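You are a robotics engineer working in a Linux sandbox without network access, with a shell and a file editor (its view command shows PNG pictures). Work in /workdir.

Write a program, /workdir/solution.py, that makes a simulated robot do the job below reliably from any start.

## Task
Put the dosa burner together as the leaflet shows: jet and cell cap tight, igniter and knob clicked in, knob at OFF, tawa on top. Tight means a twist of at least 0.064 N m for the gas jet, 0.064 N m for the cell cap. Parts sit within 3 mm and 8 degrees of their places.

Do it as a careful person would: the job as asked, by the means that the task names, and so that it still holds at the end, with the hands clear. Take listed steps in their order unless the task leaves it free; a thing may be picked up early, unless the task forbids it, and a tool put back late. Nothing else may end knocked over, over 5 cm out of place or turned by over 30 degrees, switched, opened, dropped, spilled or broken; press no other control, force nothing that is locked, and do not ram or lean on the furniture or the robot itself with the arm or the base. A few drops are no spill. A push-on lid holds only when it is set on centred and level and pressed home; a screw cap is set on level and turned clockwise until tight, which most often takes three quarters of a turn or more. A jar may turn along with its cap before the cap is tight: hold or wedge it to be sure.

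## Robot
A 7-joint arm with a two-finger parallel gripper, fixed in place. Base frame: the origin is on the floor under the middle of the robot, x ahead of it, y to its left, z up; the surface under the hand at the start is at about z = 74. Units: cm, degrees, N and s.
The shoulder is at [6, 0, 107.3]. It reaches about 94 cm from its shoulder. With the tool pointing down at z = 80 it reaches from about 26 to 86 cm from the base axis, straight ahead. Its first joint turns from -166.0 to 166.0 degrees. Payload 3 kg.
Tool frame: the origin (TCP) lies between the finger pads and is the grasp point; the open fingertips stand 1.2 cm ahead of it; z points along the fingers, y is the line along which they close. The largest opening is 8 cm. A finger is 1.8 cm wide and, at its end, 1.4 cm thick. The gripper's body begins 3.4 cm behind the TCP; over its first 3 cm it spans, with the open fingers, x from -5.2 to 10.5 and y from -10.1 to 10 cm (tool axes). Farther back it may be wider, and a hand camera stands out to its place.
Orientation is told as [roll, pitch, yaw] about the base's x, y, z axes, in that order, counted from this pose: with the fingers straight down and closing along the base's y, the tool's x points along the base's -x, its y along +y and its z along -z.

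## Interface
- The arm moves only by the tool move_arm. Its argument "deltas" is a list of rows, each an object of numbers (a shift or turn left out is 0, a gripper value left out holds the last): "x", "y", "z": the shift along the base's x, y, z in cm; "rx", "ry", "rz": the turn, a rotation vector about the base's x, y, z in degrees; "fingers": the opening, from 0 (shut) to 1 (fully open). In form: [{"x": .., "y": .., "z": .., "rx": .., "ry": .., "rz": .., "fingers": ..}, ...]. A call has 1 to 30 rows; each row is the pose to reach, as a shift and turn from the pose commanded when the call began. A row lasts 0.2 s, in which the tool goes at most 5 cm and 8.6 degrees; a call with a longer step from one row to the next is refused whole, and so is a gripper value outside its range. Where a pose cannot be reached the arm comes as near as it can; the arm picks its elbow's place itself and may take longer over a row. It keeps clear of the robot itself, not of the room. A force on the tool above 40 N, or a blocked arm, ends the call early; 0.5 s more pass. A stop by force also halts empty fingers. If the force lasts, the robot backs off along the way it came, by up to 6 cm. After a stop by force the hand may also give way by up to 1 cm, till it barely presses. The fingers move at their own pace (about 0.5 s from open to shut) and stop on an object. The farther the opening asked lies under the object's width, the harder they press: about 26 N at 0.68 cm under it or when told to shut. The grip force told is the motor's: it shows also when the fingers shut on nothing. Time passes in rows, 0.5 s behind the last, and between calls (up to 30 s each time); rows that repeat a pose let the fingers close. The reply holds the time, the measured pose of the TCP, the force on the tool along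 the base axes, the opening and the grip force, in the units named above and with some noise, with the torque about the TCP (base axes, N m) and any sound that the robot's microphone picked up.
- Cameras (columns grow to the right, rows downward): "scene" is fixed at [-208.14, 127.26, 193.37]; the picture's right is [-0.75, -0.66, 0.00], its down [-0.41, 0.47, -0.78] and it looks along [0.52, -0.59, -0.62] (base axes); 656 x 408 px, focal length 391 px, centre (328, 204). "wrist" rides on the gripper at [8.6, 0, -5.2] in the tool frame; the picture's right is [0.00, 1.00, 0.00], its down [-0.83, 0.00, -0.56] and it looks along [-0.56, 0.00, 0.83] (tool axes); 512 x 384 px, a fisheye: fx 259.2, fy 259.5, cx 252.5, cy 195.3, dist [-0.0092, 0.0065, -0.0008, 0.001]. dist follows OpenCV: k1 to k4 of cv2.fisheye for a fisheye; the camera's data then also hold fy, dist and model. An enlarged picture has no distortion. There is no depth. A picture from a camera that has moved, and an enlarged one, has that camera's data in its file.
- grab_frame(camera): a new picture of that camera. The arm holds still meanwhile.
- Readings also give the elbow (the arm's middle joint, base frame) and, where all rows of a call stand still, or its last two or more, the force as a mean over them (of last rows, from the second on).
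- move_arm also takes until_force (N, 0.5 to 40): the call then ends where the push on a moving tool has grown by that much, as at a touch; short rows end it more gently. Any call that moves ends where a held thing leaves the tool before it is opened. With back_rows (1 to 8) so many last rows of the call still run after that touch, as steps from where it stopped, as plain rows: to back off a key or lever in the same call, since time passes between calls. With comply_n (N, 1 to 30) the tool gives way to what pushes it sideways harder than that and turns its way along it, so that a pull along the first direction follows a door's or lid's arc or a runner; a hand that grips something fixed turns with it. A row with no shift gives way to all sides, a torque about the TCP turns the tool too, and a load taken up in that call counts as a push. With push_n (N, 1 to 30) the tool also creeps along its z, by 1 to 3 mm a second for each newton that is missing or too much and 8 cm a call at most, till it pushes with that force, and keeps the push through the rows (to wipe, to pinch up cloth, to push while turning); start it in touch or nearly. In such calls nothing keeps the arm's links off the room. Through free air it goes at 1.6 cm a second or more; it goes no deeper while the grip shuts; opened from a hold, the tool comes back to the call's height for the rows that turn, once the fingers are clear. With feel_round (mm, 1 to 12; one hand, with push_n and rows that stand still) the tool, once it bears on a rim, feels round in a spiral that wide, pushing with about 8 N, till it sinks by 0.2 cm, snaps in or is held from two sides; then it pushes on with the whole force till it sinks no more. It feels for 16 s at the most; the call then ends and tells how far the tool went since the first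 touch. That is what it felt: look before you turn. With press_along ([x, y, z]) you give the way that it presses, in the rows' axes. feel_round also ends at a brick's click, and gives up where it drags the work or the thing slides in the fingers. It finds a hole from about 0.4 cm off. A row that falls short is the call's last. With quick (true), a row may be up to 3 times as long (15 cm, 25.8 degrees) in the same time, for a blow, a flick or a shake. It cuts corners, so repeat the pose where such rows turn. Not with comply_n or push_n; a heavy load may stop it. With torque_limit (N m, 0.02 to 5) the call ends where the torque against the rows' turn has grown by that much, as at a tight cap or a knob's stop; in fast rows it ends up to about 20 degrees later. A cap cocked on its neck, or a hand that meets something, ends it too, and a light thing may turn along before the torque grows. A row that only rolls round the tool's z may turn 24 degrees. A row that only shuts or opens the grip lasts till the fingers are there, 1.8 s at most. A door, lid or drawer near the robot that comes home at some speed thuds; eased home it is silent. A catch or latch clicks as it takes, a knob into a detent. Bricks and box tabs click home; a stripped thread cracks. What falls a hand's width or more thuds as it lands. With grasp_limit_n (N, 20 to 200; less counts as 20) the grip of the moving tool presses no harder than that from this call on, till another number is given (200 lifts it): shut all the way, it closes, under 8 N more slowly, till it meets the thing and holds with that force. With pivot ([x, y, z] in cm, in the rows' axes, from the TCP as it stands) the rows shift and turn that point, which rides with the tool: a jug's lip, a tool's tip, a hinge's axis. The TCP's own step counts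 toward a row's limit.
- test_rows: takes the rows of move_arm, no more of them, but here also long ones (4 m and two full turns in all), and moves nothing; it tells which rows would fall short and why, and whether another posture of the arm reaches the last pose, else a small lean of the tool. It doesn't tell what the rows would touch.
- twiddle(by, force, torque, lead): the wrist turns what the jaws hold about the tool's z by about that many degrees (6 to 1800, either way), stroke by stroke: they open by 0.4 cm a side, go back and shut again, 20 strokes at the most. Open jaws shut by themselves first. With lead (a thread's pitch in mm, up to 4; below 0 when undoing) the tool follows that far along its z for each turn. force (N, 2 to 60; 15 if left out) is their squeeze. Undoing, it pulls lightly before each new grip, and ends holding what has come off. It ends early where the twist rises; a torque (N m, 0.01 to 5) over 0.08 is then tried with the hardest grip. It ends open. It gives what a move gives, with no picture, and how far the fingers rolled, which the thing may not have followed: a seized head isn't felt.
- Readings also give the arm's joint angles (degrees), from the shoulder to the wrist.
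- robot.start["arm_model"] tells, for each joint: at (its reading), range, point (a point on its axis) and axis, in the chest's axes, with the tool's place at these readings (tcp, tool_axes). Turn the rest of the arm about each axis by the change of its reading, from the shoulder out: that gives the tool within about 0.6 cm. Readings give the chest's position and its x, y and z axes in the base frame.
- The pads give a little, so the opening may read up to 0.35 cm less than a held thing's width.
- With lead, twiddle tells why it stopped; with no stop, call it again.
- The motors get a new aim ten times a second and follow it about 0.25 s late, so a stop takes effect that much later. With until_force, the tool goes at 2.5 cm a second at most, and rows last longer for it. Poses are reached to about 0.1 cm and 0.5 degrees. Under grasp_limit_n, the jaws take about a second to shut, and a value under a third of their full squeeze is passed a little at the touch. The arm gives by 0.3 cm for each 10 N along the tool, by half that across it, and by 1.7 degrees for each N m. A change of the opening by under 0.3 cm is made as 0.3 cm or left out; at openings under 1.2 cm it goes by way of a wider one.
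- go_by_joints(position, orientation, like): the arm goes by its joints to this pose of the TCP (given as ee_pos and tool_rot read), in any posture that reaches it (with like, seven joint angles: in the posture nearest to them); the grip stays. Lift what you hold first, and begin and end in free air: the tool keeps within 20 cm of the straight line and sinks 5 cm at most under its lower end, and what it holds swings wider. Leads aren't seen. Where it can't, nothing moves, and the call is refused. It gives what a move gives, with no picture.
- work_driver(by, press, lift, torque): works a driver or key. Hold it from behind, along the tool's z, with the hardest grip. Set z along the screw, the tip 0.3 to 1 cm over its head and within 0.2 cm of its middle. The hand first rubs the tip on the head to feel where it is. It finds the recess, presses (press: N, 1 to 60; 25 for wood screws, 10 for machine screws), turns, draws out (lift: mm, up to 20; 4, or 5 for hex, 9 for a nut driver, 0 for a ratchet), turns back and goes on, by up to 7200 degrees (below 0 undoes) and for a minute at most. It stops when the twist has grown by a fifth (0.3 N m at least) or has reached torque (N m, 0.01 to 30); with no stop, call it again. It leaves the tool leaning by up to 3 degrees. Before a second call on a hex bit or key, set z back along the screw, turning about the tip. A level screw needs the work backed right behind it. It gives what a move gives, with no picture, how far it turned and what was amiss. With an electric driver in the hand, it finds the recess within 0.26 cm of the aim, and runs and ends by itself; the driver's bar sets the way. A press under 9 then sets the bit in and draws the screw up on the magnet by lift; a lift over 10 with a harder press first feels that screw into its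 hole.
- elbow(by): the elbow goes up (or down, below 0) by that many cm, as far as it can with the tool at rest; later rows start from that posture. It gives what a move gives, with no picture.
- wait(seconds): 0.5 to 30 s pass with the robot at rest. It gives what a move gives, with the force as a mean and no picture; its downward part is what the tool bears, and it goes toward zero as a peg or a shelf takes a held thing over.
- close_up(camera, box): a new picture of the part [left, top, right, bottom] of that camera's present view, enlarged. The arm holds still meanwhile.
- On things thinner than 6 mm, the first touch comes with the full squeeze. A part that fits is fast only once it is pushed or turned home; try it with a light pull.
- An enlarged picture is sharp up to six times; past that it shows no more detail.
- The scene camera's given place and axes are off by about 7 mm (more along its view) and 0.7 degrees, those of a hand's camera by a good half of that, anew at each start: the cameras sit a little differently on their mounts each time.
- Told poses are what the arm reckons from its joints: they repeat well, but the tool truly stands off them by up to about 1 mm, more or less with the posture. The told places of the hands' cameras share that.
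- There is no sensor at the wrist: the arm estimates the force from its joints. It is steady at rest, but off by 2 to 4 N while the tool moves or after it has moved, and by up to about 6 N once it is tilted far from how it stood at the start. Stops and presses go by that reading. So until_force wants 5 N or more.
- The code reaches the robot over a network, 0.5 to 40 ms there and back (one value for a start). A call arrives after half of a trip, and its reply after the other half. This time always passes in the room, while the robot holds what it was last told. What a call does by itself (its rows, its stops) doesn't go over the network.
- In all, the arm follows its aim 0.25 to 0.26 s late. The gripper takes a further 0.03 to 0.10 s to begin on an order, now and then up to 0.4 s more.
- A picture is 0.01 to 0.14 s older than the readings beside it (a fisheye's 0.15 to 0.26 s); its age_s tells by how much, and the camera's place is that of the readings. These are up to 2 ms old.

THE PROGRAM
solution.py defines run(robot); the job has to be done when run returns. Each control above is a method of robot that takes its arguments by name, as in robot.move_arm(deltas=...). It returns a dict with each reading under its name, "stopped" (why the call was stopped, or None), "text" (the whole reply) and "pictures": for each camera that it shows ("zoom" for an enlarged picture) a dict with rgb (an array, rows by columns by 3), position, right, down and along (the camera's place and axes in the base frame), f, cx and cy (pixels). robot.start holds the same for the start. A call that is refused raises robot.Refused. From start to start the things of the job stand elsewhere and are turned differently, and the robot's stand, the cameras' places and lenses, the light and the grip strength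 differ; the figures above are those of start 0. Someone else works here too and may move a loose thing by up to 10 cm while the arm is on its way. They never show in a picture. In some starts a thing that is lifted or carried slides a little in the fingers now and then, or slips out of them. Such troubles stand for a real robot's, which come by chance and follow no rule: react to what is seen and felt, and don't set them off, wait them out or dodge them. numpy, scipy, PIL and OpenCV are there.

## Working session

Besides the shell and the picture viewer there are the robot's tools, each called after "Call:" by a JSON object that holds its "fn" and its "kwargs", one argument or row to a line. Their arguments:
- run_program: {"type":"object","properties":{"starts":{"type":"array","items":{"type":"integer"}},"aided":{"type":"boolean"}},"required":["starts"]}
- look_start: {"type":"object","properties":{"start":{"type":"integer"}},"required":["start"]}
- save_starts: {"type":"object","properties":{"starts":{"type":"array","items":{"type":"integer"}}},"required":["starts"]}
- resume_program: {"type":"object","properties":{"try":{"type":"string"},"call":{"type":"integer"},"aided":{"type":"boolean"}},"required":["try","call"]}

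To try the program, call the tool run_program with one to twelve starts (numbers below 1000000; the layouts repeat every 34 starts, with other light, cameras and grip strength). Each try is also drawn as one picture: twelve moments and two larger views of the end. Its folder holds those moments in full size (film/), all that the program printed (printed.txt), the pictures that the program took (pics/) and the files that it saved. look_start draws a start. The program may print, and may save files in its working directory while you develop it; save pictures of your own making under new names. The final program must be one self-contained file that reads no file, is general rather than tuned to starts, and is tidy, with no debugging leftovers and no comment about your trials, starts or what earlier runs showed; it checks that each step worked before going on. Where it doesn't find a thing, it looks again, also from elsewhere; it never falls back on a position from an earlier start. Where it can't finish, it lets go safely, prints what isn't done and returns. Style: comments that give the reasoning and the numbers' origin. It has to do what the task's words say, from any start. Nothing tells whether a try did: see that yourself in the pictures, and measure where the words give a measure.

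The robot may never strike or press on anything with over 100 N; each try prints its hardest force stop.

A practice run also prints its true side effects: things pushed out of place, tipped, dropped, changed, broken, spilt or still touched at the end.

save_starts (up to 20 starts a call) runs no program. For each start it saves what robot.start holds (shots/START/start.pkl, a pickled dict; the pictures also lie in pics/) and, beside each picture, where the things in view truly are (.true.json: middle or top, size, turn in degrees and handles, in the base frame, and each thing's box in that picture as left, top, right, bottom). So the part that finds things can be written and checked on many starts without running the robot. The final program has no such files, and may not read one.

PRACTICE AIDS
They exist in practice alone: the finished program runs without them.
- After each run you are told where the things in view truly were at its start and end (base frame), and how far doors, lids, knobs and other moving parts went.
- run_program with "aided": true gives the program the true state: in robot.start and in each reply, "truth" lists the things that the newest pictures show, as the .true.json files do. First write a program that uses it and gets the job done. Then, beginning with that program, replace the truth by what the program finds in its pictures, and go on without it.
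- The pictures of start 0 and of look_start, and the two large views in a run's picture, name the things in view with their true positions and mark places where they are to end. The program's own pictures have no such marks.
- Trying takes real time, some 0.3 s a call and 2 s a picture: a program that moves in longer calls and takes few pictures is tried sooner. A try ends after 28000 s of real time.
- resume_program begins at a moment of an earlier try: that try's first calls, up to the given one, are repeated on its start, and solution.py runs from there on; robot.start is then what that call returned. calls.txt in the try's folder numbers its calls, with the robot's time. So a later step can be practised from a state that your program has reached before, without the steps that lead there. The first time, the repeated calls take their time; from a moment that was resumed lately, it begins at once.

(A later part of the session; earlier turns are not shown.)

```bash
cd /workdir && wc -l dev/src/*.py && cat dev/src/10_head.py dev/src/20_shapes.py dev/src/25_parts.py
```

```text
   78 dev/src/10_head.py
  125 dev/src/20_shapes.py
  158 dev/src/25_parts.py
  195 dev/src/30_vision.py
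  240 dev/src/35_search.py
  205 dev/src/50_arm.py
  155 dev/src/55_room.py
  346 dev/src/60_job.py
  473 dev/src/70_work.py
 1975 total
"""Assemble the dosa burner in the order of its leaflet."""
from itertools import product
from typing import NamedTuple

import cv2
import numpy as np
from scipy.optimize import least_squares
from scipy.spatial import cKDTree
from scipy.spatial.transform import Rotation

UP = np.array([0.0, 0.0, 1.0])
TOOL_DOWN = np.diag([-1.0, 1.0, -1.0])      # tool axes at roll = pitch = yaw = 0


def turn(axis, degrees):
    """Rotation matrix about 'x', 'y', 'z' or about a vector."""
    axis = np.eye(3)["xyz".index(axis)] if isinstance(axis, str) else unit(axis)
    return Rotation.from_rotvec(axis * degrees, degrees=True).as_matrix()


def from_rotvec(degrees):
    return Rotation.from_rotvec(degrees, degrees=True).as_matrix()


def to_rotvec(matrix):
    return Rotation.from_matrix(matrix).as_rotvec(degrees=True)


def unit(v):
    v = np.asarray(v, float)
    return v / (np.linalg.norm(v, axis=-1, keepdims=True) + 1e-12)


def wrap(angle, period=360.0):
    return (angle + period / 2) % period - period / 2


def bearing(v):
    return float(np.degrees(np.arctan2(v[1], v[0])))


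def angle_between(a, b):
    return float(np.degrees(np.arccos(np.clip(unit(a) @ unit(b), -1, 1))))


class Pose:
    """A place p and axes R; calling it maps local points into the parent frame."""

    def __init__(self, p=(0, 0, 0), R=np.eye(3)):
        self.p, self.R = np.array(p, float), np.array(R, float)

    def __call__(self, points):
        return np.asarray(points, float) @ self.R.T + self.p

    def __matmul__(self, other):
        return Pose(self(other.p), self.R @ other.R)

    def inv(self):
        return Pose(-self.R.T @ self.p, self.R.T)

    def moved(self, shift):
        return Pose(self.p + shift, self.R)

    def raised(self, height):
        return self.moved(UP * height)

    @property
    def yaw(self):
        return bearing(self.R[:, 0])

    @property
    def tilt(self):
        return angle_between(self.R[:, 2], UP)


def level(p, yaw=0.0):
    return Pose(p, turn("z", yaw))


# ---------------------------------------------------------------- shapes

class Lathe:
    """A turned solid given by its (radius, height) outline; each corner is a visible rim."""
    CELL = 0.025

    def __init__(self, outline, plain=()):
        self.outline = np.array(outline, float)
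        self.rims = [c for i, c in enumerate(self.outline) if c[0] > 0 and i not in plain]
        self.low = self.outline[:, 1].min()
        cells = (self.outline - [0, self.low]) / self.CELL + 2
        cells[self.outline[:, 0] == 0, 0] = 0
        mask = np.zeros(cells.max(0).astype(int)[::-1] + 4, np.uint8)
        cv2.fillPoly(mask, [np.round(cells).astype(np.int32)], 1)
        self.mask = cv2.erode(mask, np.ones((3, 3), np.uint8)) > 0   # so a rim never hides itself

    def holds(self, q):
        col = np.hypot(q[..., 0], q[..., 1]) / self.CELL + 2.5
        row = (q[..., 2] - self.low) / self.CELL + 2.5
        rows, cols = self.mask.shape
        return self.mask[np.clip(row, 0, rows - 1).astype(int), np.clip(col, 0, cols - 1).astype(int)]

    def edges(self, eye, gap):
        """Points and tangents of the rims, and of the two flanks as seen from the eye."""
        out = []
        for r, z in self.rims:
            a = np.linspace(0, 2 * np.pi, int(np.clip(2 * np.pi * r / gap, 8, 90)), endpoint=False)
            out.append((np.c_[r * np.cos(a), r * np.sin(a), 0 * a + z], np.c_[-np.sin(a), np.cos(a), 0 * a]))
        for (r0, z0), (r1, z1) in zip(self.outline[:-1], self.outline[1:]):
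            if z1 - z0 > 0.4 and abs(r1 - r0) < 0.1 and np.hypot(*eye[:2]) > 1.2 * r0 > 0:
                for side in (-1, 1):
                    a = np.arctan2(eye[1], eye[0]) + side * np.arccos(r0 / np.hypot(*eye[:2]))
                    c, s = np.cos(a), np.sin(a)
                    out.append(segment((r0 * c, r0 * s, z0), (r1 * c, r1 * s, z1), gap))
        return out

    def skin(self):
        """Circles through all corners, and between them closely enough that no finger fits through."""
        steps = [np.linspace(a, b, int(np.linalg.norm(b - a) / 1.2) + 1, endpoint=False)
                 for a, b in zip(self.outline, np.roll(self.outline, -1, axis=0))]
        return np.concatenate([dots(r, z, int(2 * np.pi * r / 0.35) + 1) for r, z in np.concatenate(steps)])


class Block:
    """A box between two corners; its twelve edges are visible unless it is plain."""

    def __init__(self, low, high, plain=False):
        self.low, self.high, self.plain = np.array(low, float), np.array(high, float), plain

    def holds(self, q):
        return np.all((q > self.low + 0.02) & (q < self.high - 0.02), axis=-1)

    def edges(self, eye, gap):
        out = []
        for k in range(0 if self.plain else 3):
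            for i in (0, 1):
                for j in (0, 1):
                    a = np.where(np.roll([0, i, j], k), self.high, self.low)
                    b = np.where(np.roll([1, i, j], k), self.high, self.low)
                    out.append(segment(a, b, gap))
        return out

    def skin(self):
        return np.concatenate([points for points, _ in Block(self.low, self.high).edges(UP, 0.35)])


class Line:
    """An edge that hides nothing: a print on a face, or the rim of a flat sheet."""

    def __init__(self, corners):
        self.corners = np.array(corners, float)

    def holds(self, points):
        return np.zeros(points.shape[:-1], bool)

    def edges(self, eye, gap):
        return [segment(a, b, gap) for a, b in zip(self.corners[:-1], self.corners[1:])]

    def skin(self):
        return self.corners


class Placed:
    """A solid at a pose within a larger shape. A shape is a list of solids."""

    def __init__(self, solid, at):
        self.solid, self.at, self.back = solid, at, at.inv()

    def holds(self, points):
        return self.solid.holds(self.back(points))

    def edges(self, eye, gap):
        return [(self.at(p), t @ self.at.R.T) for p, t in self.solid.edges(self.back(eye), gap)]

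    def skin(self):
        return self.at(self.solid.skin())


def segment(a, b, gap):
    a, b = np.array(a, float), np.array(b, float)
    n = int(np.clip(np.linalg.norm(b - a) / gap, 1, 40))
    return a + np.outer((np.arange(n) + 0.5) / n, b - a), np.tile(unit(b - a), (n, 1))


def dots(radius, z, count=12):
    a = np.linspace(0, 2 * np.pi, count, endpoint=False)
    return np.c_[radius * np.cos(a), radius * np.sin(a), 0 * a + z]


def loop(corners):
    return Line([*corners, corners[0]])


def rectangle(half_x, half_y):
    return loop([(x * half_x, y * half_y, 0) for x, y in ((1, 1), (-1, 1), (-1, -1), (1, -1))])


def skin_of(shape):
    return np.concatenate([solid.skin() for solid in shape])


def inside(shape, points):
    return np.any([solid.holds(points) for solid in shape], axis=0)


# Sizes in cm, measured on enlarged side and top views. Each part has its origin in the middle
# of its foot and z up. The body's origin is on its top sheet under the burner's axis, with
# y towards the igniter's socket.
TABLE_Z, BOARD_Z, SHEET_Z = 74.0, 75.0, 81.25
SOCKET_XY, TUBE_XY, STEM_XY = (0.0, 4.25), (-7.2, -12.33), (7.2, -12.33)
MARKS = np.array([(*xy, 0) for xy in (SOCKET_XY, TUBE_XY, STEM_XY)])
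SHEET_X, SHEET_FRONT, SHEET_BACK = 12.0, -16.0, 10.95

BOSS = [Lathe([(0, 0), (2.45, 0), (2.45, 0.4), (2.3, 0.56), (1.2, 0.56), (1.2, 1.39), (1.05, 1.56),
               (0.3, 1.56), (0.3, 2.1), (0.2, 2.24), (0, 2.24)])]
SOCKET = [Placed(Lathe([(0, 0), (0.69, 0), (0.69, 0.95), (0.39, 1.0), (0.33, 0.92), (0.33, 0.05), (0, 0.05)],
                       plain=(5,)), Pose((*SOCKET_XY, 0)))]
TUBE = [Placed(Lathe([(0.75, 0), (1.05, 0), (1.05, 0.65), (0.81, 0.69), (0.75, 0.58)], plain=(0,)),
               Pose((*TUBE_XY, 0)))]
STEM = [Placed(Lathe([(0, 0), (0.8, 0), (0.8, 0.13), (0.3, 0.17), (0.3, 0.86), (0.2, 0.98), (0, 0.98)]),
               Pose((*STEM_XY, 0)))]
CASE = [Block((-SHEET_X, SHEET_FRONT, TABLE_Z - SHEET_Z), (SHEET_X, SHEET_BACK, -0.15), plain=True)]
SHEET = [Line([(s * SHEET_X, SHEET_FRONT + 2.5, -0.1), (s * SHEET_X, SHEET_BACK - 2.5, -0.1)]) for s in (-1, 1)] + \
        [Line([(2.5 - SHEET_X, y, -0.1), (SHEET_X - 2.5, y, -0.1)]) for y in (SHEET_FRONT, SHEET_BACK)]
HANDLE = Pose((14.2, 0, 2.1), turn("y", 81.5))

SHAPES = {
    "jet": [Lathe([(0, 0.9), (0.33, 0.9), (0.38, 0), (0.78, 0.02), (0.78, 1.26), (0.63, 1.26), (0.35, 1.5), (0, 1.57)],
                  plain=(1, 6))],
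    "pan": [Lathe([(2.5, 0), (7.8, 0), (7.8, 0.6), (7.43, 0.57), (7.4, 0.3), (2.87, 0.3), (2.85, 1.33), (2.5, 1.31)]),
            loop(dots(0.83, 0.3, 24) + (*SOCKET_XY, 0))],
    "igniter": [Lathe([(0, 0), (0.21, 0), (0.29, 0.1), (0.29, 0.9), (0.6, 0.9), (0.6, 2.65), (0.45, 2.8), (0.11, 2.8),
                       (0.11, 3.4), (0, 3.4)])],
    "cup": [Lathe([(1.26, 0), (2.0, 0.08), (2.0, 1.5), (2.9, 1.5), (2.9, 2.6), (2.23, 2.56), (2.2, 1.9),
                   (1.27, 1.86)])],
    "ring": [Lathe([(1.48, 0.05), (2.0, 0), (2.15, 0.78), (2.95, 0.78), (2.95, 1.68), (1.53, 1.69)])],
    "top": [Lathe([(0, 0), (1.45, 0), (1.45, 0.6), (2.1, 0.6), (2.1, 1.3), (1.2, 1.5), (0, 1.6)], plain=(5,))],
    "cell": [Lathe([(0, 0), (0.7, 0), (0.7, 3.6), (0.7, 4.85), (0.26, 4.9), (0.26, 5.0), (0, 5.0)], plain=(4,))],
    "cap": [Lathe([(0, 1.5), (1.1, 1.5), (1.12, 0), (1.43, 0.03), (1.41, 1.78), (0, 1.78)], plain=(1,))],
    "knob": [Lathe([(0, 0), (1.78, 0), (1.79, 0.85), (1.68, 0.9), (0, 0.9)]),
             Block((-0.56, -1.66, 1.0), (0.56, 1.66, 2.42)),
             Placed(rectangle(0.1, 0.56), Pose((0, 0.91, 2.51)))],
    "stand": [Lathe([(8.1, 0), (8.8, 0), (8.8, 0.7), (8.1, 0.7)])] +
             [Placed(Block(low, high), level((0, 0, 0), yaw)) for yaw in (45, 135, 225, 315)
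              for low, high in (((3.65, -0.3, 4.7), (8.8, 0.3, 5.95)), ((8.1, -0.33, 0.7), (8.8, 0.33, 4.7)))],
    "tawa": [Lathe([(0, 0), (6, 0), (11.5, 0.85), (0, 0.85)], plain=(1,)),
             Placed(Lathe([(0, 0), (1.05, 0), (1.22, 1.2), (1.25, 9.3), (0.8, 10.7), (0, 10.7)], plain=(2, 3)), HANDLE),
             Block((11.5, -1.1, 1.0), (14.2, 1.1, 1.5), plain=True)],
}

SKINS = {name: skin_of(shape) for name, shape in SHAPES.items()}
BODY = BOSS + SOCKET + TUBE + STEM
# The parts are laid out on a board to either side of the body: about which x, and its half sizes.
BOARDS = ((30, (12.5, 19.5)), (-30, (14.3, 18.4)))
LEAFLET_Y = 25.0        # it stands behind the body and the right board
# The wooden holders that are fixed to the boards for the two long parts.
HOLDERS = {"igniter": [Lathe([(0.33, 0), (1.0, 0), (1.0, 1.2), (0.33, 1.2)], plain=(0,))],
           "cell": [Lathe([(0.75, 0), (1.25, 0), (1.25, 1.2), (0.75, 1.2)], plain=(0,))]}


# A colour is log(red / green), log(blue / green) and log brightness against mid grey, then the
# spread of the first two and of the last. They are measured with the steel sheet taken as neutral.
BRASS, RED, BLUE = (0.18, -0.65, 0.05, 0.13, 0.5), (0.7, 0, 0.1, 0.28, 0.7), (-0.12, 0.4, -0.6, 0.2, 0.5)
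WHITE, ZINC, DARK = (0.02, -0.02, 0.45, 0.1, 0.45), (0.02, -0.02, 0, 0.06, 0.4), (0, 0.03, -0.35, 0.06, 0.4)
ENAMEL, IRON, BLACK = (-0.05, 0.02, -0.35, 0.05, 0.5), (0.05, 0, -0.4, 0.05, 0.4), (0.03, -0.01, -0.8, 0.09, 0.4)
TEAK, STEEL, MARK = (0.36, -0.22, -0.1, 0.08, 0.5), (0, 0, 0.25, 0.08, 0.35), (0, 0, 0.2, 0.12, 0.6)
WOOD, CLOTH = (0.21, -0.25, 0, 0.08, 0.6), (-0.13, -0.07, 0, 0.06, 0.6)

# Points inside each part, which from any side show its colour.
PAINT = {
    "jet": [(BRASS, dots(0.4, 0.7))],
    "pan": [(ENAMEL, np.r_[dots(3.4, 0.2), dots(6.5, 0.2)])],
    "igniter": [(WHITE, np.r_[dots(0.2, 1.4, 4), dots(0.2, 2.3, 4)])],
    "cup": [(ZINC, np.r_[dots(2.55, 2.2), dots(1.65, 1.2)])],
    "ring": [(BRASS, dots(2.2, 1.3))],
    "top": [(DARK, np.r_[dots(0.5, 1.0), dots(1.6, 1.0)])],
    "cell": [(BLUE, np.r_[dots(0.3, 0.7, 4), dots(0.3, 1.3, 4)])],
    "cap": [(RED, dots(0.9, 1.0))],
    "knob": [(BLACK, np.r_[dots(1.3, 0.5), [(0, -0.7, 2.5), (0, -1.2, 2.5)]]),
             (MARK, np.array([(0, 0.7, 2.5), (0, 1.2, 2.5)]))],
    "stand": [(BLACK, np.r_[dots(8.45, 0.35, 24), dots(6, 5.4, 8)[1::2], dots(4.5, 5.4, 8)[1::2]])],
    "tawa": [(IRON, np.r_[dots(5, 0.6), dots(10, 0.8)]), (TEAK, HANDLE([(0, 0, z) for z in (2, 4, 6, 8)])),
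             (IRON, np.array([(12.2, 0, 1.3), (12.8, 0, 1.3), (13.4, 0, 1.3)]))],
}
# From above each part is a patch of its first colour: inner radius, outer radius, height.
PATCH = {"jet": (0, 0.7, 0.7), "pan": (3, 7.5, 0.3), "igniter": (0, 0.6, 0.8), "cup": (1.5, 2.8, 2.2),
         "ring": (1.7, 2.8, 1.3), "top": (0, 2.0, 1.0), "cell": (0, 0.6, 1.6), "cap": (0, 1.3, 1.2),
         "knob": (0, 1.7, 1.0), "stand": (8.1, 8.8, 0.35), "tawa": (0, 11, 0.8)}
# Parts that are not round: after how many degrees they look the same, and a fine enough search step.
PERIOD = {"pan": (360, 5), "knob": (360, 12), "stand": (90, 2.5), "tawa": (360, 3)}
LONG = ("igniter", "cell")          # they stand only in a holder
WIDE = ("pan", "stand", "tawa")     # too wide to tumble over in a short fall


class Seat(NamedTuple):
    """Where a part belongs, in the body's frame. Heights are those of its foot above the sheet."""
    xy: tuple
    home: float         # when it is fully home
    entry: float        # when it first meets what takes it
    let_go: float       # when it is in far enough to be let go
    yaw: float = 0.0


# In the leaflet's order. The heights come from the sizes above and from touching down on each seat.
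# The knob's mark is its y, and OFF is printed on the body's y side of the stem. The leaflet's view
# from above has the tawa's handle 39 degrees off the body's x.
SEATS = {"jet": Seat((0, 0), 1.56, 2.24, 2.15), "pan": Seat((0, 0), 0, 1.0, 0.05),
         "igniter": Seat(SOCKET_XY, 0.05, 1.0, 0.4), "cup": Seat((0, 0), 0.55, 1.56, 0.6),
         "ring": Seat((0, 0), 2.45, 3.15, 2.5), "top": Seat((0, 0), 3.55, 4.15, 3.75),
         "cell": Seat(TUBE_XY, -3.65, 0.7, -2.4), "cap": Seat(TUBE_XY, 0, 0.7, 0.5),
         "knob": Seat(STEM_XY, 0.17, 1.0, 0.3), "stand": Seat((0, 0), 0, 0.6, 0.05),
         "tawa": Seat((0, 0), 5.95, 5.95, 6.0, -39)}
PITCH_MM = {"jet": 1.0, "cap": 1.5}     # the screwed parts and how far they sink in a turn
CLICKED = {"igniter": (2.8, 0.6), "knob": (2.45, 0.0)}     # height of the face to press, finger opening for it

# How each upright part is held: the fingertips' height above its foot, and the opening when shut on it.
# The heights leave the fingers just clear of what is round the seat.
HOLDS = {"jet": (0.25, 1.5), "pan": (0.45, 5.67), "igniter": (1.3, 1.08), "cup": (1.4, 5.74), "ring": (0.65, 5.81),
         "top": (0.5, 4.09), "cell": (3.4, 1.33), "cap": (0.4, 2.73), "knob": (1.05, 1.15), "stand": (3.85, 0.59),
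         "tawa": (0.15, 2.2)}
KNOB_BASE = (0.12, 3.55)        # a knob that has fallen over is taken by its round base, not by its bar
# With the hand at 45 degrees to a slim part, the pads touch it well above their lowest corner.
SIDE_TIPS = {"jet": 0.12, "igniter": 1.0, "cell": 2.45}


def middle_of(name):
    """The point of a part's axis halfway up its turned solid."""
    return UP * SHAPES[name][0].outline[:, 1].max() / 2


def radius_of(name):
    return SHAPES[name][0].outline[:, 0].max()


def waist_of(name):
    """The height of the middle of a part's widest band."""
    r, z = SHAPES[name][0].outline.T
    band = z[r > r.max() - 0.1]
    return (band.min() + band.max()) / 2


def skin(name, pose):
    return pose(SKINS[name])


def ground_under(name, pose):
    """The spot under a part's middle at the height of its lowest point."""
    return np.r_[pose(middle_of(name))[:2], skin(name, pose)[:, 2].min()]


def stood(name, pose, spot):
    """The part, turned as in the pose, resting on a spot."""
    return pose.moved(spot - ground_under(name, pose))


def tipped(tilt, yaw):
    """Tipped so that the foot points along yaw."""
    return Pose(R=turn("z", yaw) @ turn("y", -tilt))


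def foot_bearing(pose):
    return bearing(-pose.R[:, 2])
```

```bash
cd /workdir && cat dev/src/30_vision.py dev/src/35_search.py
```

```text
# ---------------------------------------------------------------- fitting shapes to pictures

class View:
    """A wrist picture with its camera. mount is the correction of the told camera place:
    a turn (degrees) and a shift (cm), both in the camera's own axes."""

    def __init__(self, picture, mount, tool, width, tint=(0, 0)):
        self.data, self.rgb, self.tool, self.width, self.tint = picture, picture["rgb"], tool, width, tint
        self.gradients = {}
        u, _, vt = np.linalg.svd(np.column_stack([picture[k] for k in ("right", "down", "along")]))
        self.told = Pose(picture["position"], u @ vt)
        self.fisheye = picture.get("model") == "fisheye"
        self.focal = np.array([picture["f"], picture.get("fy", picture["f"])])
        self.centre = np.array([picture["cx"], picture["cy"]])
        self.remount(mount)
        # On a log scale an edge is as strong in shade as in light; the offset tames dark grain.
        self.log = cv2.GaussianBlur(np.log(self.rgb.astype(np.float32) + 25), (0, 0), 0.7 if self.fisheye else 1.2)

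    def remount(self, mount):
        self.camera = self.told @ Pose(mount[3:], from_rotvec(mount[:3]))

    def project(self, points):
        q = (np.asarray(points) - self.camera.p) @ self.camera.R
        if not self.fisheye:
            return self.centre + self.focal * q[..., :2] / np.maximum(q[..., 2:], 0.1)
        return self.centre + self.focal * fisheye_map(q, self.data["dist"])

    def pixels_per_cm(self, point):
        return self.focal[0] / np.linalg.norm(point - self.camera.p)

    def covers(self, uv, margin=2):
        rows, cols = self.rgb.shape[:2]
        ok = np.all((uv > margin) & (uv < np.array([cols, rows]) - 1 - margin), axis=-1)
        return ok & (np.linalg.norm(uv - self.centre, axis=-1) < FISHEYE_RIM) if self.fisheye else ok

    def shows(self, points, margin=2):
        return self.covers(self.project(points), margin) & ~self.behind_hand(points)

    def behind_hand(self, points):
        """Which points the fingers or the palm hide."""
        back = self.tool.inv()
        eye = back(self.camera.p)
        ray = back(points) - eye
        hidden = np.zeros(points.shape[:-1], bool)
        for low, high in hand_boxes(self.width):
            a, b = (low - eye) / (ray + 1e-9), (high - eye) / (ray + 1e-9)
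            enter, leave = np.minimum(a, b).max(-1), np.maximum(a, b).min(-1)
            hidden |= (enter < leave) & (enter < 1) & (leave > 0)
        return hidden

    def sample(self, image, uv):
        uv = uv.astype(np.float32)
        flat = uv.reshape(-1, uv.shape[-2], 2)
        out = cv2.remap(image, flat[..., 0], flat[..., 1], cv2.INTER_LINEAR, borderMode=cv2.BORDER_REPLICATE)
        return out.reshape(uv.shape[:-1] + image.shape[2:])

    def colours(self, points):
        r, g, b = np.moveaxis(self.sample(self.log, self.project(points)), -1, 0)
        return np.stack([r - g - self.tint[0], b - g - self.tint[1], (r + g + b) / 3 - MID_GREY], axis=-1)

    def slopes(self, blur):
        """Both gradients after a blur (px), scaled so that a step reads about its height."""
        blur = max(1, round(blur))
        if blur not in self.gradients:
            soft = cv2.GaussianBlur(self.log, (0, 0), blur) * (2.5 * blur / 8)
            self.gradients[blur] = cv2.Sobel(soft, -1, 1, 0), cv2.Sobel(soft, -1, 0, 1)
        return self.gradients[blur]


FISHEYE_RIM = 270       # px from the centre; the lens darkens beyond
MID_GREY = 4.9          # the log level at which the exposure keeps a picture's median


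def fisheye_map(q, k):
    r = np.linalg.norm(q[..., :2], axis=-1, keepdims=True) + 1e-9
    t = np.arctan2(r, q[..., 2:])
    return q[..., :2] / r * t * (1 + k[0] * t ** 2 + k[1] * t ** 4 + k[2] * t ** 6 + k[3] * t ** 8)


def hand_boxes(width):
    """Fingertips, their slanted shanks and the palm as boxes in the tool frame."""
    w, boxes = width / 2, [((-2.2, -10.3, -10.0), (2.2, 10.3, -3.3))]
    for inner, outer, back, front, half in ((0, 1.5, -0.9, 1.2, 1.0), (0.7, 2.1, -1.7, -0.6, 1.1), (1.3, 2.9, -3.4, -1.5, 1.2)):
        boxes.append(((-half, w + inner, back), (half, w + outer, front)))
        boxes.append(((-half, -w - outer, back), (half, -w - inner, front)))
    return [(np.array(low), np.array(high)) for low, high in boxes]


SIGHT_STEPS = np.concatenate([np.arange(0.06, 2, 0.08), np.arange(2, 16, 0.25)])


def covered(eye, points, things):
    """Which points one of the things, (shape, pose) each, hides from the eye."""
    sight = points[:, None] + unit(eye - points)[:, None] * SIGHT_STEPS[:, None]
    hidden = np.zeros(len(points), bool)
    for shape, pose in things:
        hidden |= inside(shape, pose.inv()(sight)).any(1)
    return hidden


def seen_edges(view, shape, pose, others=(), spacing=0.0):
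    """Points and tangents (in the shape's frame) of the edges that this view can show."""
    eye = pose.inv()(view.camera.p)
    gap = max(spacing, (2.5 if view.fisheye else 7) / view.pixels_per_cm(pose.p))
    points, tangents = map(np.concatenate, zip(*[e for solid in shape for e in solid.edges(eye, gap)]))
    keep = view.shows(pose(points)) & (np.abs(np.sum(unit(eye - points) * tangents, axis=1)) < 0.93)    # not end on
    points, tangents = points[keep], tangents[keep]
    hidden = covered(view.camera.p, pose(points), [(shape, pose), *others])
    return points[~hidden], tangents[~hidden]


def normals_in(view, pose, points, tangents):
    uv = view.project(pose(points))
    along = unit(view.project(pose(points + 0.01 * tangents)) - uv)
    return uv, np.c_[-along[:, 1], along[:, 0]]


EDGE_STEP = 0.06        # a step in log brightness that counts as half an edge


def edge_profiles(view, uv, normal, reach):
    """Edge strength (0 to 1) at every half pixel up to reach to either side of each point."""
    offsets = np.arange(-2 * int(reach) - 4, 2 * int(reach) + 5) / 2
    along = np.c_[normal[:, 1], -normal[:, 0]] * (1 if view.fisheye else 2)
    line = uv[:, None] + normal[:, None] * offsets[:, None]
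    colours = sum(view.sample(view.log, line + k * along[:, None]) for k in (-1, 0, 1)) / 3
    step = np.linalg.norm(colours[:, 4:] - colours[:, :-4], axis=-1)
    return offsets[2:-2], step


def nearest_edges(view, uv, normal, reach):
    """Offset along the normal of the best edge near each point, and that edge's strength."""
    offsets, step = edge_profiles(view, uv, normal, reach)
    left, mid, right = step[:, :-2], step[:, 1:-1], step[:, 2:]
    strength = mid / (mid + EDGE_STEP) * ((mid >= left) & (mid > right))
    best = np.argmax(strength * np.exp(-0.5 * (offsets[1:-1] / reach) ** 2), axis=1)
    pick = np.arange(len(uv)), best
    fine = 0.25 * (left[pick] - right[pick]) / np.minimum(left[pick] - 2 * mid[pick] + right[pick], -1e-9)
    return offsets[1:-1][best] + np.clip(fine, -0.5, 0.5), strength[pick]


def nudged(pose, step, pivot):
    """The pose shifted by step[:3] and turned by step[3:] about its own point pivot."""
    R = from_rotvec(step[3:]) @ pose.R
    return Pose(pose(pivot) + step[:3] - R @ pivot, R)


NARROWING = np.array([1, 0.7, 0.5, 0.3, 0.2, 0.15])      # each round of a fit looks less far


def adjust(sights, spread, reaches):
    """Least-squares fit of len(spread) unknowns (prior: 0 +- spread) to the pictures' edges.
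    sights(x) lists (view, shape, pose, others). reaches: how far (cm) each round looks."""
    spread = np.asarray(spread, float)
    x = np.zeros(len(spread))
    for reach in reaches:
        matches = []
        for view, shape, pose, others in sights(x * spread):
            points, tangents = seen_edges(view, shape, pose, others)
            if len(points) < 3:
                matches.append(None)
                continue
            uv, normal = normals_in(view, pose, points, tangents)
            px = max(1.5, reach * view.pixels_per_cm(pose(points.mean(0))))
            offset, strength = nearest_edges(view, uv, normal, px)
            matches.append((points, uv + normal * offset[:, None], normal, strength ** 2, px / 2))
        if not any(matches):
            break

        def misfit(y):
            return np.concatenate([np.sum((view.project(pose(m[0])) - m[1]) * m[2], axis=1) / m[4]
                                   for (view, _, pose, _), m in zip(sights(y * spread), matches) if m])

        strength = np.concatenate([m[3] for m in matches if m])
        r = misfit(x)
        J = np.column_stack([(misfit(x + 1e-3 * e) - r) / 1e-3 for e in np.eye(len(x))])
        dx = np.zeros(len(x))
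        for _ in range(4):      # reweighting lets stray matches lose their pull
            w = strength / (1 + (r + J @ dx) ** 2) ** 2
            dx = -np.linalg.solve(J.T @ (J * w[:, None]) + np.eye(len(x)), J.T @ (r * w) + x)
        x = x + dx
    return x * spread


def support(view, shape, pose, others=()):
    """Mean strength of the picture's edges right on the shape's edges, and their number."""
    points, tangents = seen_edges(view, shape, pose, others)
    if len(points) < 8:
        return 0.0, len(points)
    uv, normal = normals_in(view, pose, points, tangents)
    slack = max(1.0, 0.04 * view.pixels_per_cm(pose(points.mean(0))))
    offset, strength = nearest_edges(view, uv, normal, 2 * slack)
    return float(np.mean(strength * np.exp(-0.5 * (offset / slack) ** 2))), len(points)



# ---------------------------------------------------------------- finding things

# Merits: a part at its true pose reaches 0.3 to 0.8, another thing 0.25 at best, a bare surface 0.1.
SURE, FOUND, STILL_THERE = 0.42, 0.27, 0.14


def likeness(colours, colour):
    """1 for the colour itself, falling off gently, so that a highlight or a shadow still counts."""
    off = (colours - colour[:3]) / np.array([colour[3], colour[3], colour[4]])
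    return 1 / (1 + 0.5 * np.sum(off ** 2, axis=-1)) ** 2


def plan_view(view, z, cell):
    """A grid in the level plane at height z and the colours seen there; nan where it is out of sight."""
    eye, look = view.camera.p, view.camera.R[:, 2]
    height = eye[2] - z
    middle = eye + 0.5 * height * look
    steps = np.arange(-1.4 * height, 1.4 * height, cell)
    x, y = np.meshgrid(middle[0] + steps, middle[1] + steps)
    grid = np.dstack([x, y, 0 * x + z])
    return grid, np.where(view.shows(grid)[..., None], view.colours(grid), np.nan)


def mean_over(image, figure):
    """The mean of a likeness over a figure laid round each cell. What is out of sight counts for little."""
    image = np.nan_to_num(image, nan=0.15).astype(np.float32)
    return cv2.filter2D(image, -1, (figure / figure.sum()).astype(np.float32), borderType=cv2.BORDER_REPLICATE)


def peaks(score, apart, count):
    """Grid indices of the highest scores, each apart cells from all higher ones."""
    score, found = score.copy(), []
    rows, cols = np.indices(score.shape)
    while len(found) < count and score.max() > 0.02:
        found.append(np.unravel_index(np.argmax(score), score.shape))
        score[np.hypot(rows - found[-1][0], cols - found[-1][1]) < apart] = 0
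    return found


def patches(view, name, floor, grounds, allowed, count):
    """Contrast and spot, on the plane at height floor, of the patches that have the part's
    colour and one of the grounds' colours round them."""
    inner, outer, height = PATCH[name]
    cell = max(0.15, min(outer / 8, 0.25))
    grid, colours = plan_view(view, floor + height, cell)
    gap = 1.2 if name in LONG else 0.4      # a long part sticks out of its patch
    k = np.arange(-int((outer + gap + 1) / cell), int((outer + gap + 1) / cell) + 1) * cell
    r = np.hypot(*np.meshgrid(k, k))
    off = np.maximum(r - outer, inner - r)
    halo = (off > gap) & (off < gap + 1)
    image = likeness(colours, PAINT[name][0][0])
    ground = np.max([likeness(colours, colour) for colour in grounds], axis=0)
    score = (mean_over(image, off <= 0) - mean_over(image, halo)) * mean_over(ground, halo) * allowed(grid)
    return [(score[i], grid[i] - UP * height) for i in peaks(score, max(2.5, outer) / cell, count)]


def rectangles(view, z, colour, half, yaws, count):
    """Poses of the likeliest level rectangles of this colour and half size."""
    cell = 0.5
    grid, colours = plan_view(view, z, cell)
    image = likeness(colours, colour)
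    reach = int((np.hypot(*half) + 4) / cell)
    x, y = np.meshgrid(*[np.arange(-reach, reach + 1) * cell] * 2)
    scores = []
    for c, s in zip(np.cos(np.radians(yaws)), np.sin(np.radians(yaws))):
        off = np.maximum(np.abs(c * x + s * y) - half[0], np.abs(c * y - s * x) - half[1])
        scores.append(mean_over(image, (off < 0) & (off > -6)) - mean_over(image, (off > 0) & (off < 3)))
    best = yaws[np.argmax(scores, axis=0)]
    return [level(grid[i], best[i]) for i in peaks(np.max(scores, axis=0), 12 / cell, count)]


def best_shift(view, shape, pose, radius, cell, others=()):
    """Slides a shape about in the level plane. Returns its best edge score and that pose."""
    points, tangents = seen_edges(view, shape, pose, others, spacing=3 * cell)
    if len(points) < 6:
        return 0.0, pose
    normal = normals_in(view, pose, points, tangents)[1]
    k = np.arange(-round(radius / cell), round(radius / cell) + 1) * cell
    shifts = np.array([(x, y, 0) for x in k for y in k])
    uv = view.project(pose(points) + shifts[:, None])
    dx, dy = view.slopes(0.6 * cell * view.pixels_per_cm(pose.p))
    step = np.linalg.norm(view.sample(dx, uv) * normal[:, :1] + view.sample(dy, uv) * normal[:, 1:], axis=-1)
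    score = np.sum(step / (step + 2 * EDGE_STEP), axis=1) / (len(points) + 3)     # a few points prove little
    return float(score.max()), pose.moved(shifts[np.argmax(score)])


def colour_fit(view, name, pose, others=()):
    """How like the part's colours the picture is where this pose puts them. Marks on its top
    count only while that is up."""
    fits = []
    for colour, points in PAINT[name][:None if pose.tilt < 50 else 1]:
        own = [([solid], pose) for solid in SHAPES[name][1:] if not solid.holds(points).any()]
        points = pose(points)
        points = points[view.shows(points) & ~covered(view.camera.p, points, [*own, *others])]
        fits.append(likeness(view.colours(points), colour).mean() if len(points) else 0.3)
    return float(np.sqrt(np.prod(fits) ** (1 / len(fits))))


class Fit(NamedTuple):
    merit: float        # 0 to 1: how well edges and colours agree with the part at this pose
    weight: float       # for choosing between poses: one that explains more edges weighs more
    pose: Pose


def judged(views, name, pose, others=()):
    """The few edges that tell how a part is turned count as much as all its rims. Chance gives
    an edge 0.1, and its scatter falls with the root of the edges' number."""
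    shape, fits = SHAPES[name], []
    for view in views:
        edges, count = support(view, shape[:1], pose, [(shape[1:], pose), *others] if shape[1:] else others)
        if shape[1:]:
            marks, seen = support(view, shape[1:], pose, [(shape[:1], pose), *others])
            edges, count = np.sqrt(edges * (marks if seen >= 8 else 0.7 * edges)), count + seen
        fits.append(np.array([edges, max(edges - 0.1, 0) * np.sqrt(count)]) * colour_fit(view, name, pose, others))
    return Fit(*map(float, np.mean(fits, axis=0)), pose)


def best_of(fits):
    return max(fits, key=lambda fit: fit.weight)


def likeliest_of(fits):
    """A part stands upright unless something has happened to it, and else it mostly lies flat."""
    return max(fits, key=lambda fit: fit.weight * (1.12 if fit.pose.tilt < 5 else
                                                   1.0 if abs(wrap(fit.pose.tilt, 90)) < 5 else 0.93))


def refined(views, name, pose, spread, reach, others=()):
    """The part's pose fitted to the pictures. spread: what is expected along x, y, z (cm) and
    about them (degrees); reach: how far from the first pose its edges are looked for."""
    pivot = middle_of(name)
    step = adjust(lambda x: [(view, SHAPES[name], nudged(pose, x, pivot), others) for view in views],
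                  np.maximum(spread, 1e-4), reach * NARROWING)
    return nudged(pose, step, pivot)


def plain_ways(name):
    """How a part is laid out: upright, and a long one also on its side. Each family of turns comes
    with how many of it deserve a closer look, since a part's two ends may look much alike."""
    return flat_ways(name)[:2 if name in LONG else 1]


def flat_ways(name):
    """How a part can come to rest on a level surface."""
    ways = [([Pose()], 1), ([tipped(90, yaw) for yaw in range(0, 360, 15)], 3), ([tipped(180, 0)], 1)]
    return ways[:1 if name in WIDE else 2 if name in LONG else 3]


def leaning_ways(name):
    """How it can lean on something, in steps that move its rim by less than a centimetre."""
    step = np.clip(50 / radius_of(name), 7, 18)
    turns = [tipped(tilt, yaw) for tilt in np.arange(step / 2, 45 if name in WIDE else 180, step)
             for yaw in np.linspace(0, 360, max(3, round(360 * np.sin(np.radians(tilt)) / step)), endpoint=False)]
    return [(turns, 8)]


def unlike_best(view, name, tried, axis, apart, count):
    """Of (edge score, pose) the count best poses in which that axis points degrees apart."""
    kept = []
    for _, pose in sorted(tried, key=lambda t: -t[0] * colour_fit(view, name, t[1])):
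        if len(kept) < count and all(angle_between(pose.R[:, axis], other.R[:, axis]) > apart for other in kept):
            kept.append(pose)
    return kept


def identify(views, name, spot, radius, ways, others=()):
    """The best fit of a part that rests near a spot in one of the ways. One picture cannot tell
    higher from nearer, so only a second one frees the height and the tilt."""
    view, shape, fits = views[0], SHAPES[name], []
    cell = max(0.08, 1.4 / view.pixels_per_cm(spot), radius / 15)
    spread = (0.3, 0.3, 0.3, 4, 4, 5) if views[1:] else (0.3, 0.3, 0.1, 0, 0, 5)
    for turns, count in ways:
        tried = [best_shift(view, shape[:1], stood(name, pose, spot), radius, cell, others) for pose in turns]
        poses = unlike_best(view, name, tried, 2, 10 if count > 3 else 50, count)
        if name in PERIOD:
            spins = [level((0, 0, 0), yaw) for yaw in np.arange(0, *PERIOD[name])]
            poses = [spun for pose in poses for spun in unlike_best(
                view, name, [best_shift(view, shape[1:], pose @ spin, cell, cell, [(shape[:1], pose)]) for spin in spins],
                0, 100, 2)]
        fits += [judged(views, name, refined(views, name, pose, spread, 4 * cell if views[1:] else 2.5 * cell, others),
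                        others) for pose in poses]
    return likeliest_of(fits)


def in_hand(view, name, held):
    """The pose of a held part in the tool frame, or None. The pads fix it across the fingers,
    but it may have slid down between them or swung about the line that joins them."""
    def fitted(guess, spread, reach):
        step = adjust(lambda x: [(view, SHAPES[name], view.tool @ nudged(guess, x, guess.inv().p), ())],
                      spread, reach * NARROWING)
        return judged([view], name, view.tool @ nudged(guess, step, guess.inv().p))

    firm = fitted(held, (0.05, 0.03, 0.2, 0.3, 1.5, 1.0), 0.2)
    down = view.tool.R.T @ -UP
    slid = best_of(fitted(Pose(down * slide, turn("y", swing)) @ held, (0.1, 0.03, 0.2, 0.3, 4, 2), 0.3)
                   for slide, swing in [(s, 0) for s in (0.3, 0.6, 0.9, 1.3)] + [(0.2, s) for s in (-20, -10, 10, 20)])
    best = slid if slid.merit > 1.2 * firm.merit and slid.weight > 1.1 * firm.weight else firm
    return view.tool.inv() @ best.pose if best.merit > STILL_THERE else None


def body_guesses(view, landmarks):
    """(score, pose) of the places where the picture shows a steel sheet of the body's size."""
    half = (SHEET_BACK - SHEET_FRONT) / 2
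    found = [best_shift(view, landmarks + SHEET, pose @ level((0, 0, 0), flip + twist) @ Pose((0, half - SHEET_BACK, 0)),
                        2.5, 0.25)
             for pose in rectangles(view, SHEET_Z, STEEL, (SHEET_X, half), np.arange(0, 180, 4), 3)
             for flip in (0, 180) for twist in (-4, 0, 4)]
    poses = [fitted_level([view], landmarks + SHEET, pose, 0.6) for _, pose in sorted(found, key=lambda f: -f[0])[:4]]
    return sorted(((support(view, landmarks, pose)[0] * plainness(view, pose), pose) for pose in poses),
                  key=lambda f: -f[0])


def bare_steel(view, body):
    points = body([(x, y, 0) for x in (-9, -7, -5, 5, 7, 9) for y in range(-7, 9)])
    return points[view.shows(points)]


def plainness(view, body):
    """The share of the sheet that is smooth, which a printed leaflet or a tiled floor is not."""
    points = bare_steel(view, body)
    if len(points) < 20:
        return 0.0
    dx, dy = (view.sample(slope, view.project(points)) for slope in view.slopes(1))
    return float(np.mean(np.sqrt(np.sum(dx ** 2 + dy ** 2, axis=-1)) < EDGE_STEP))


def tint_of(view, body):
    """The colour cast of light and camera, read off the steel."""
    return view.tint + np.median(view.colours(bare_steel(view, body)), axis=0)[:2]


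def fitted_level(views, shape, pose, reach, others=()):
    """For what stands level on the table: only its place and its turn are fitted."""
    def at(x):
        return level(pose.p + (x[0], x[1], 0), pose.yaw + x[2])

    return at(adjust(lambda x: [(view, shape, at(x), others) for view in views], (reach, reach, 3 * reach),
                     reach * NARROWING))
```

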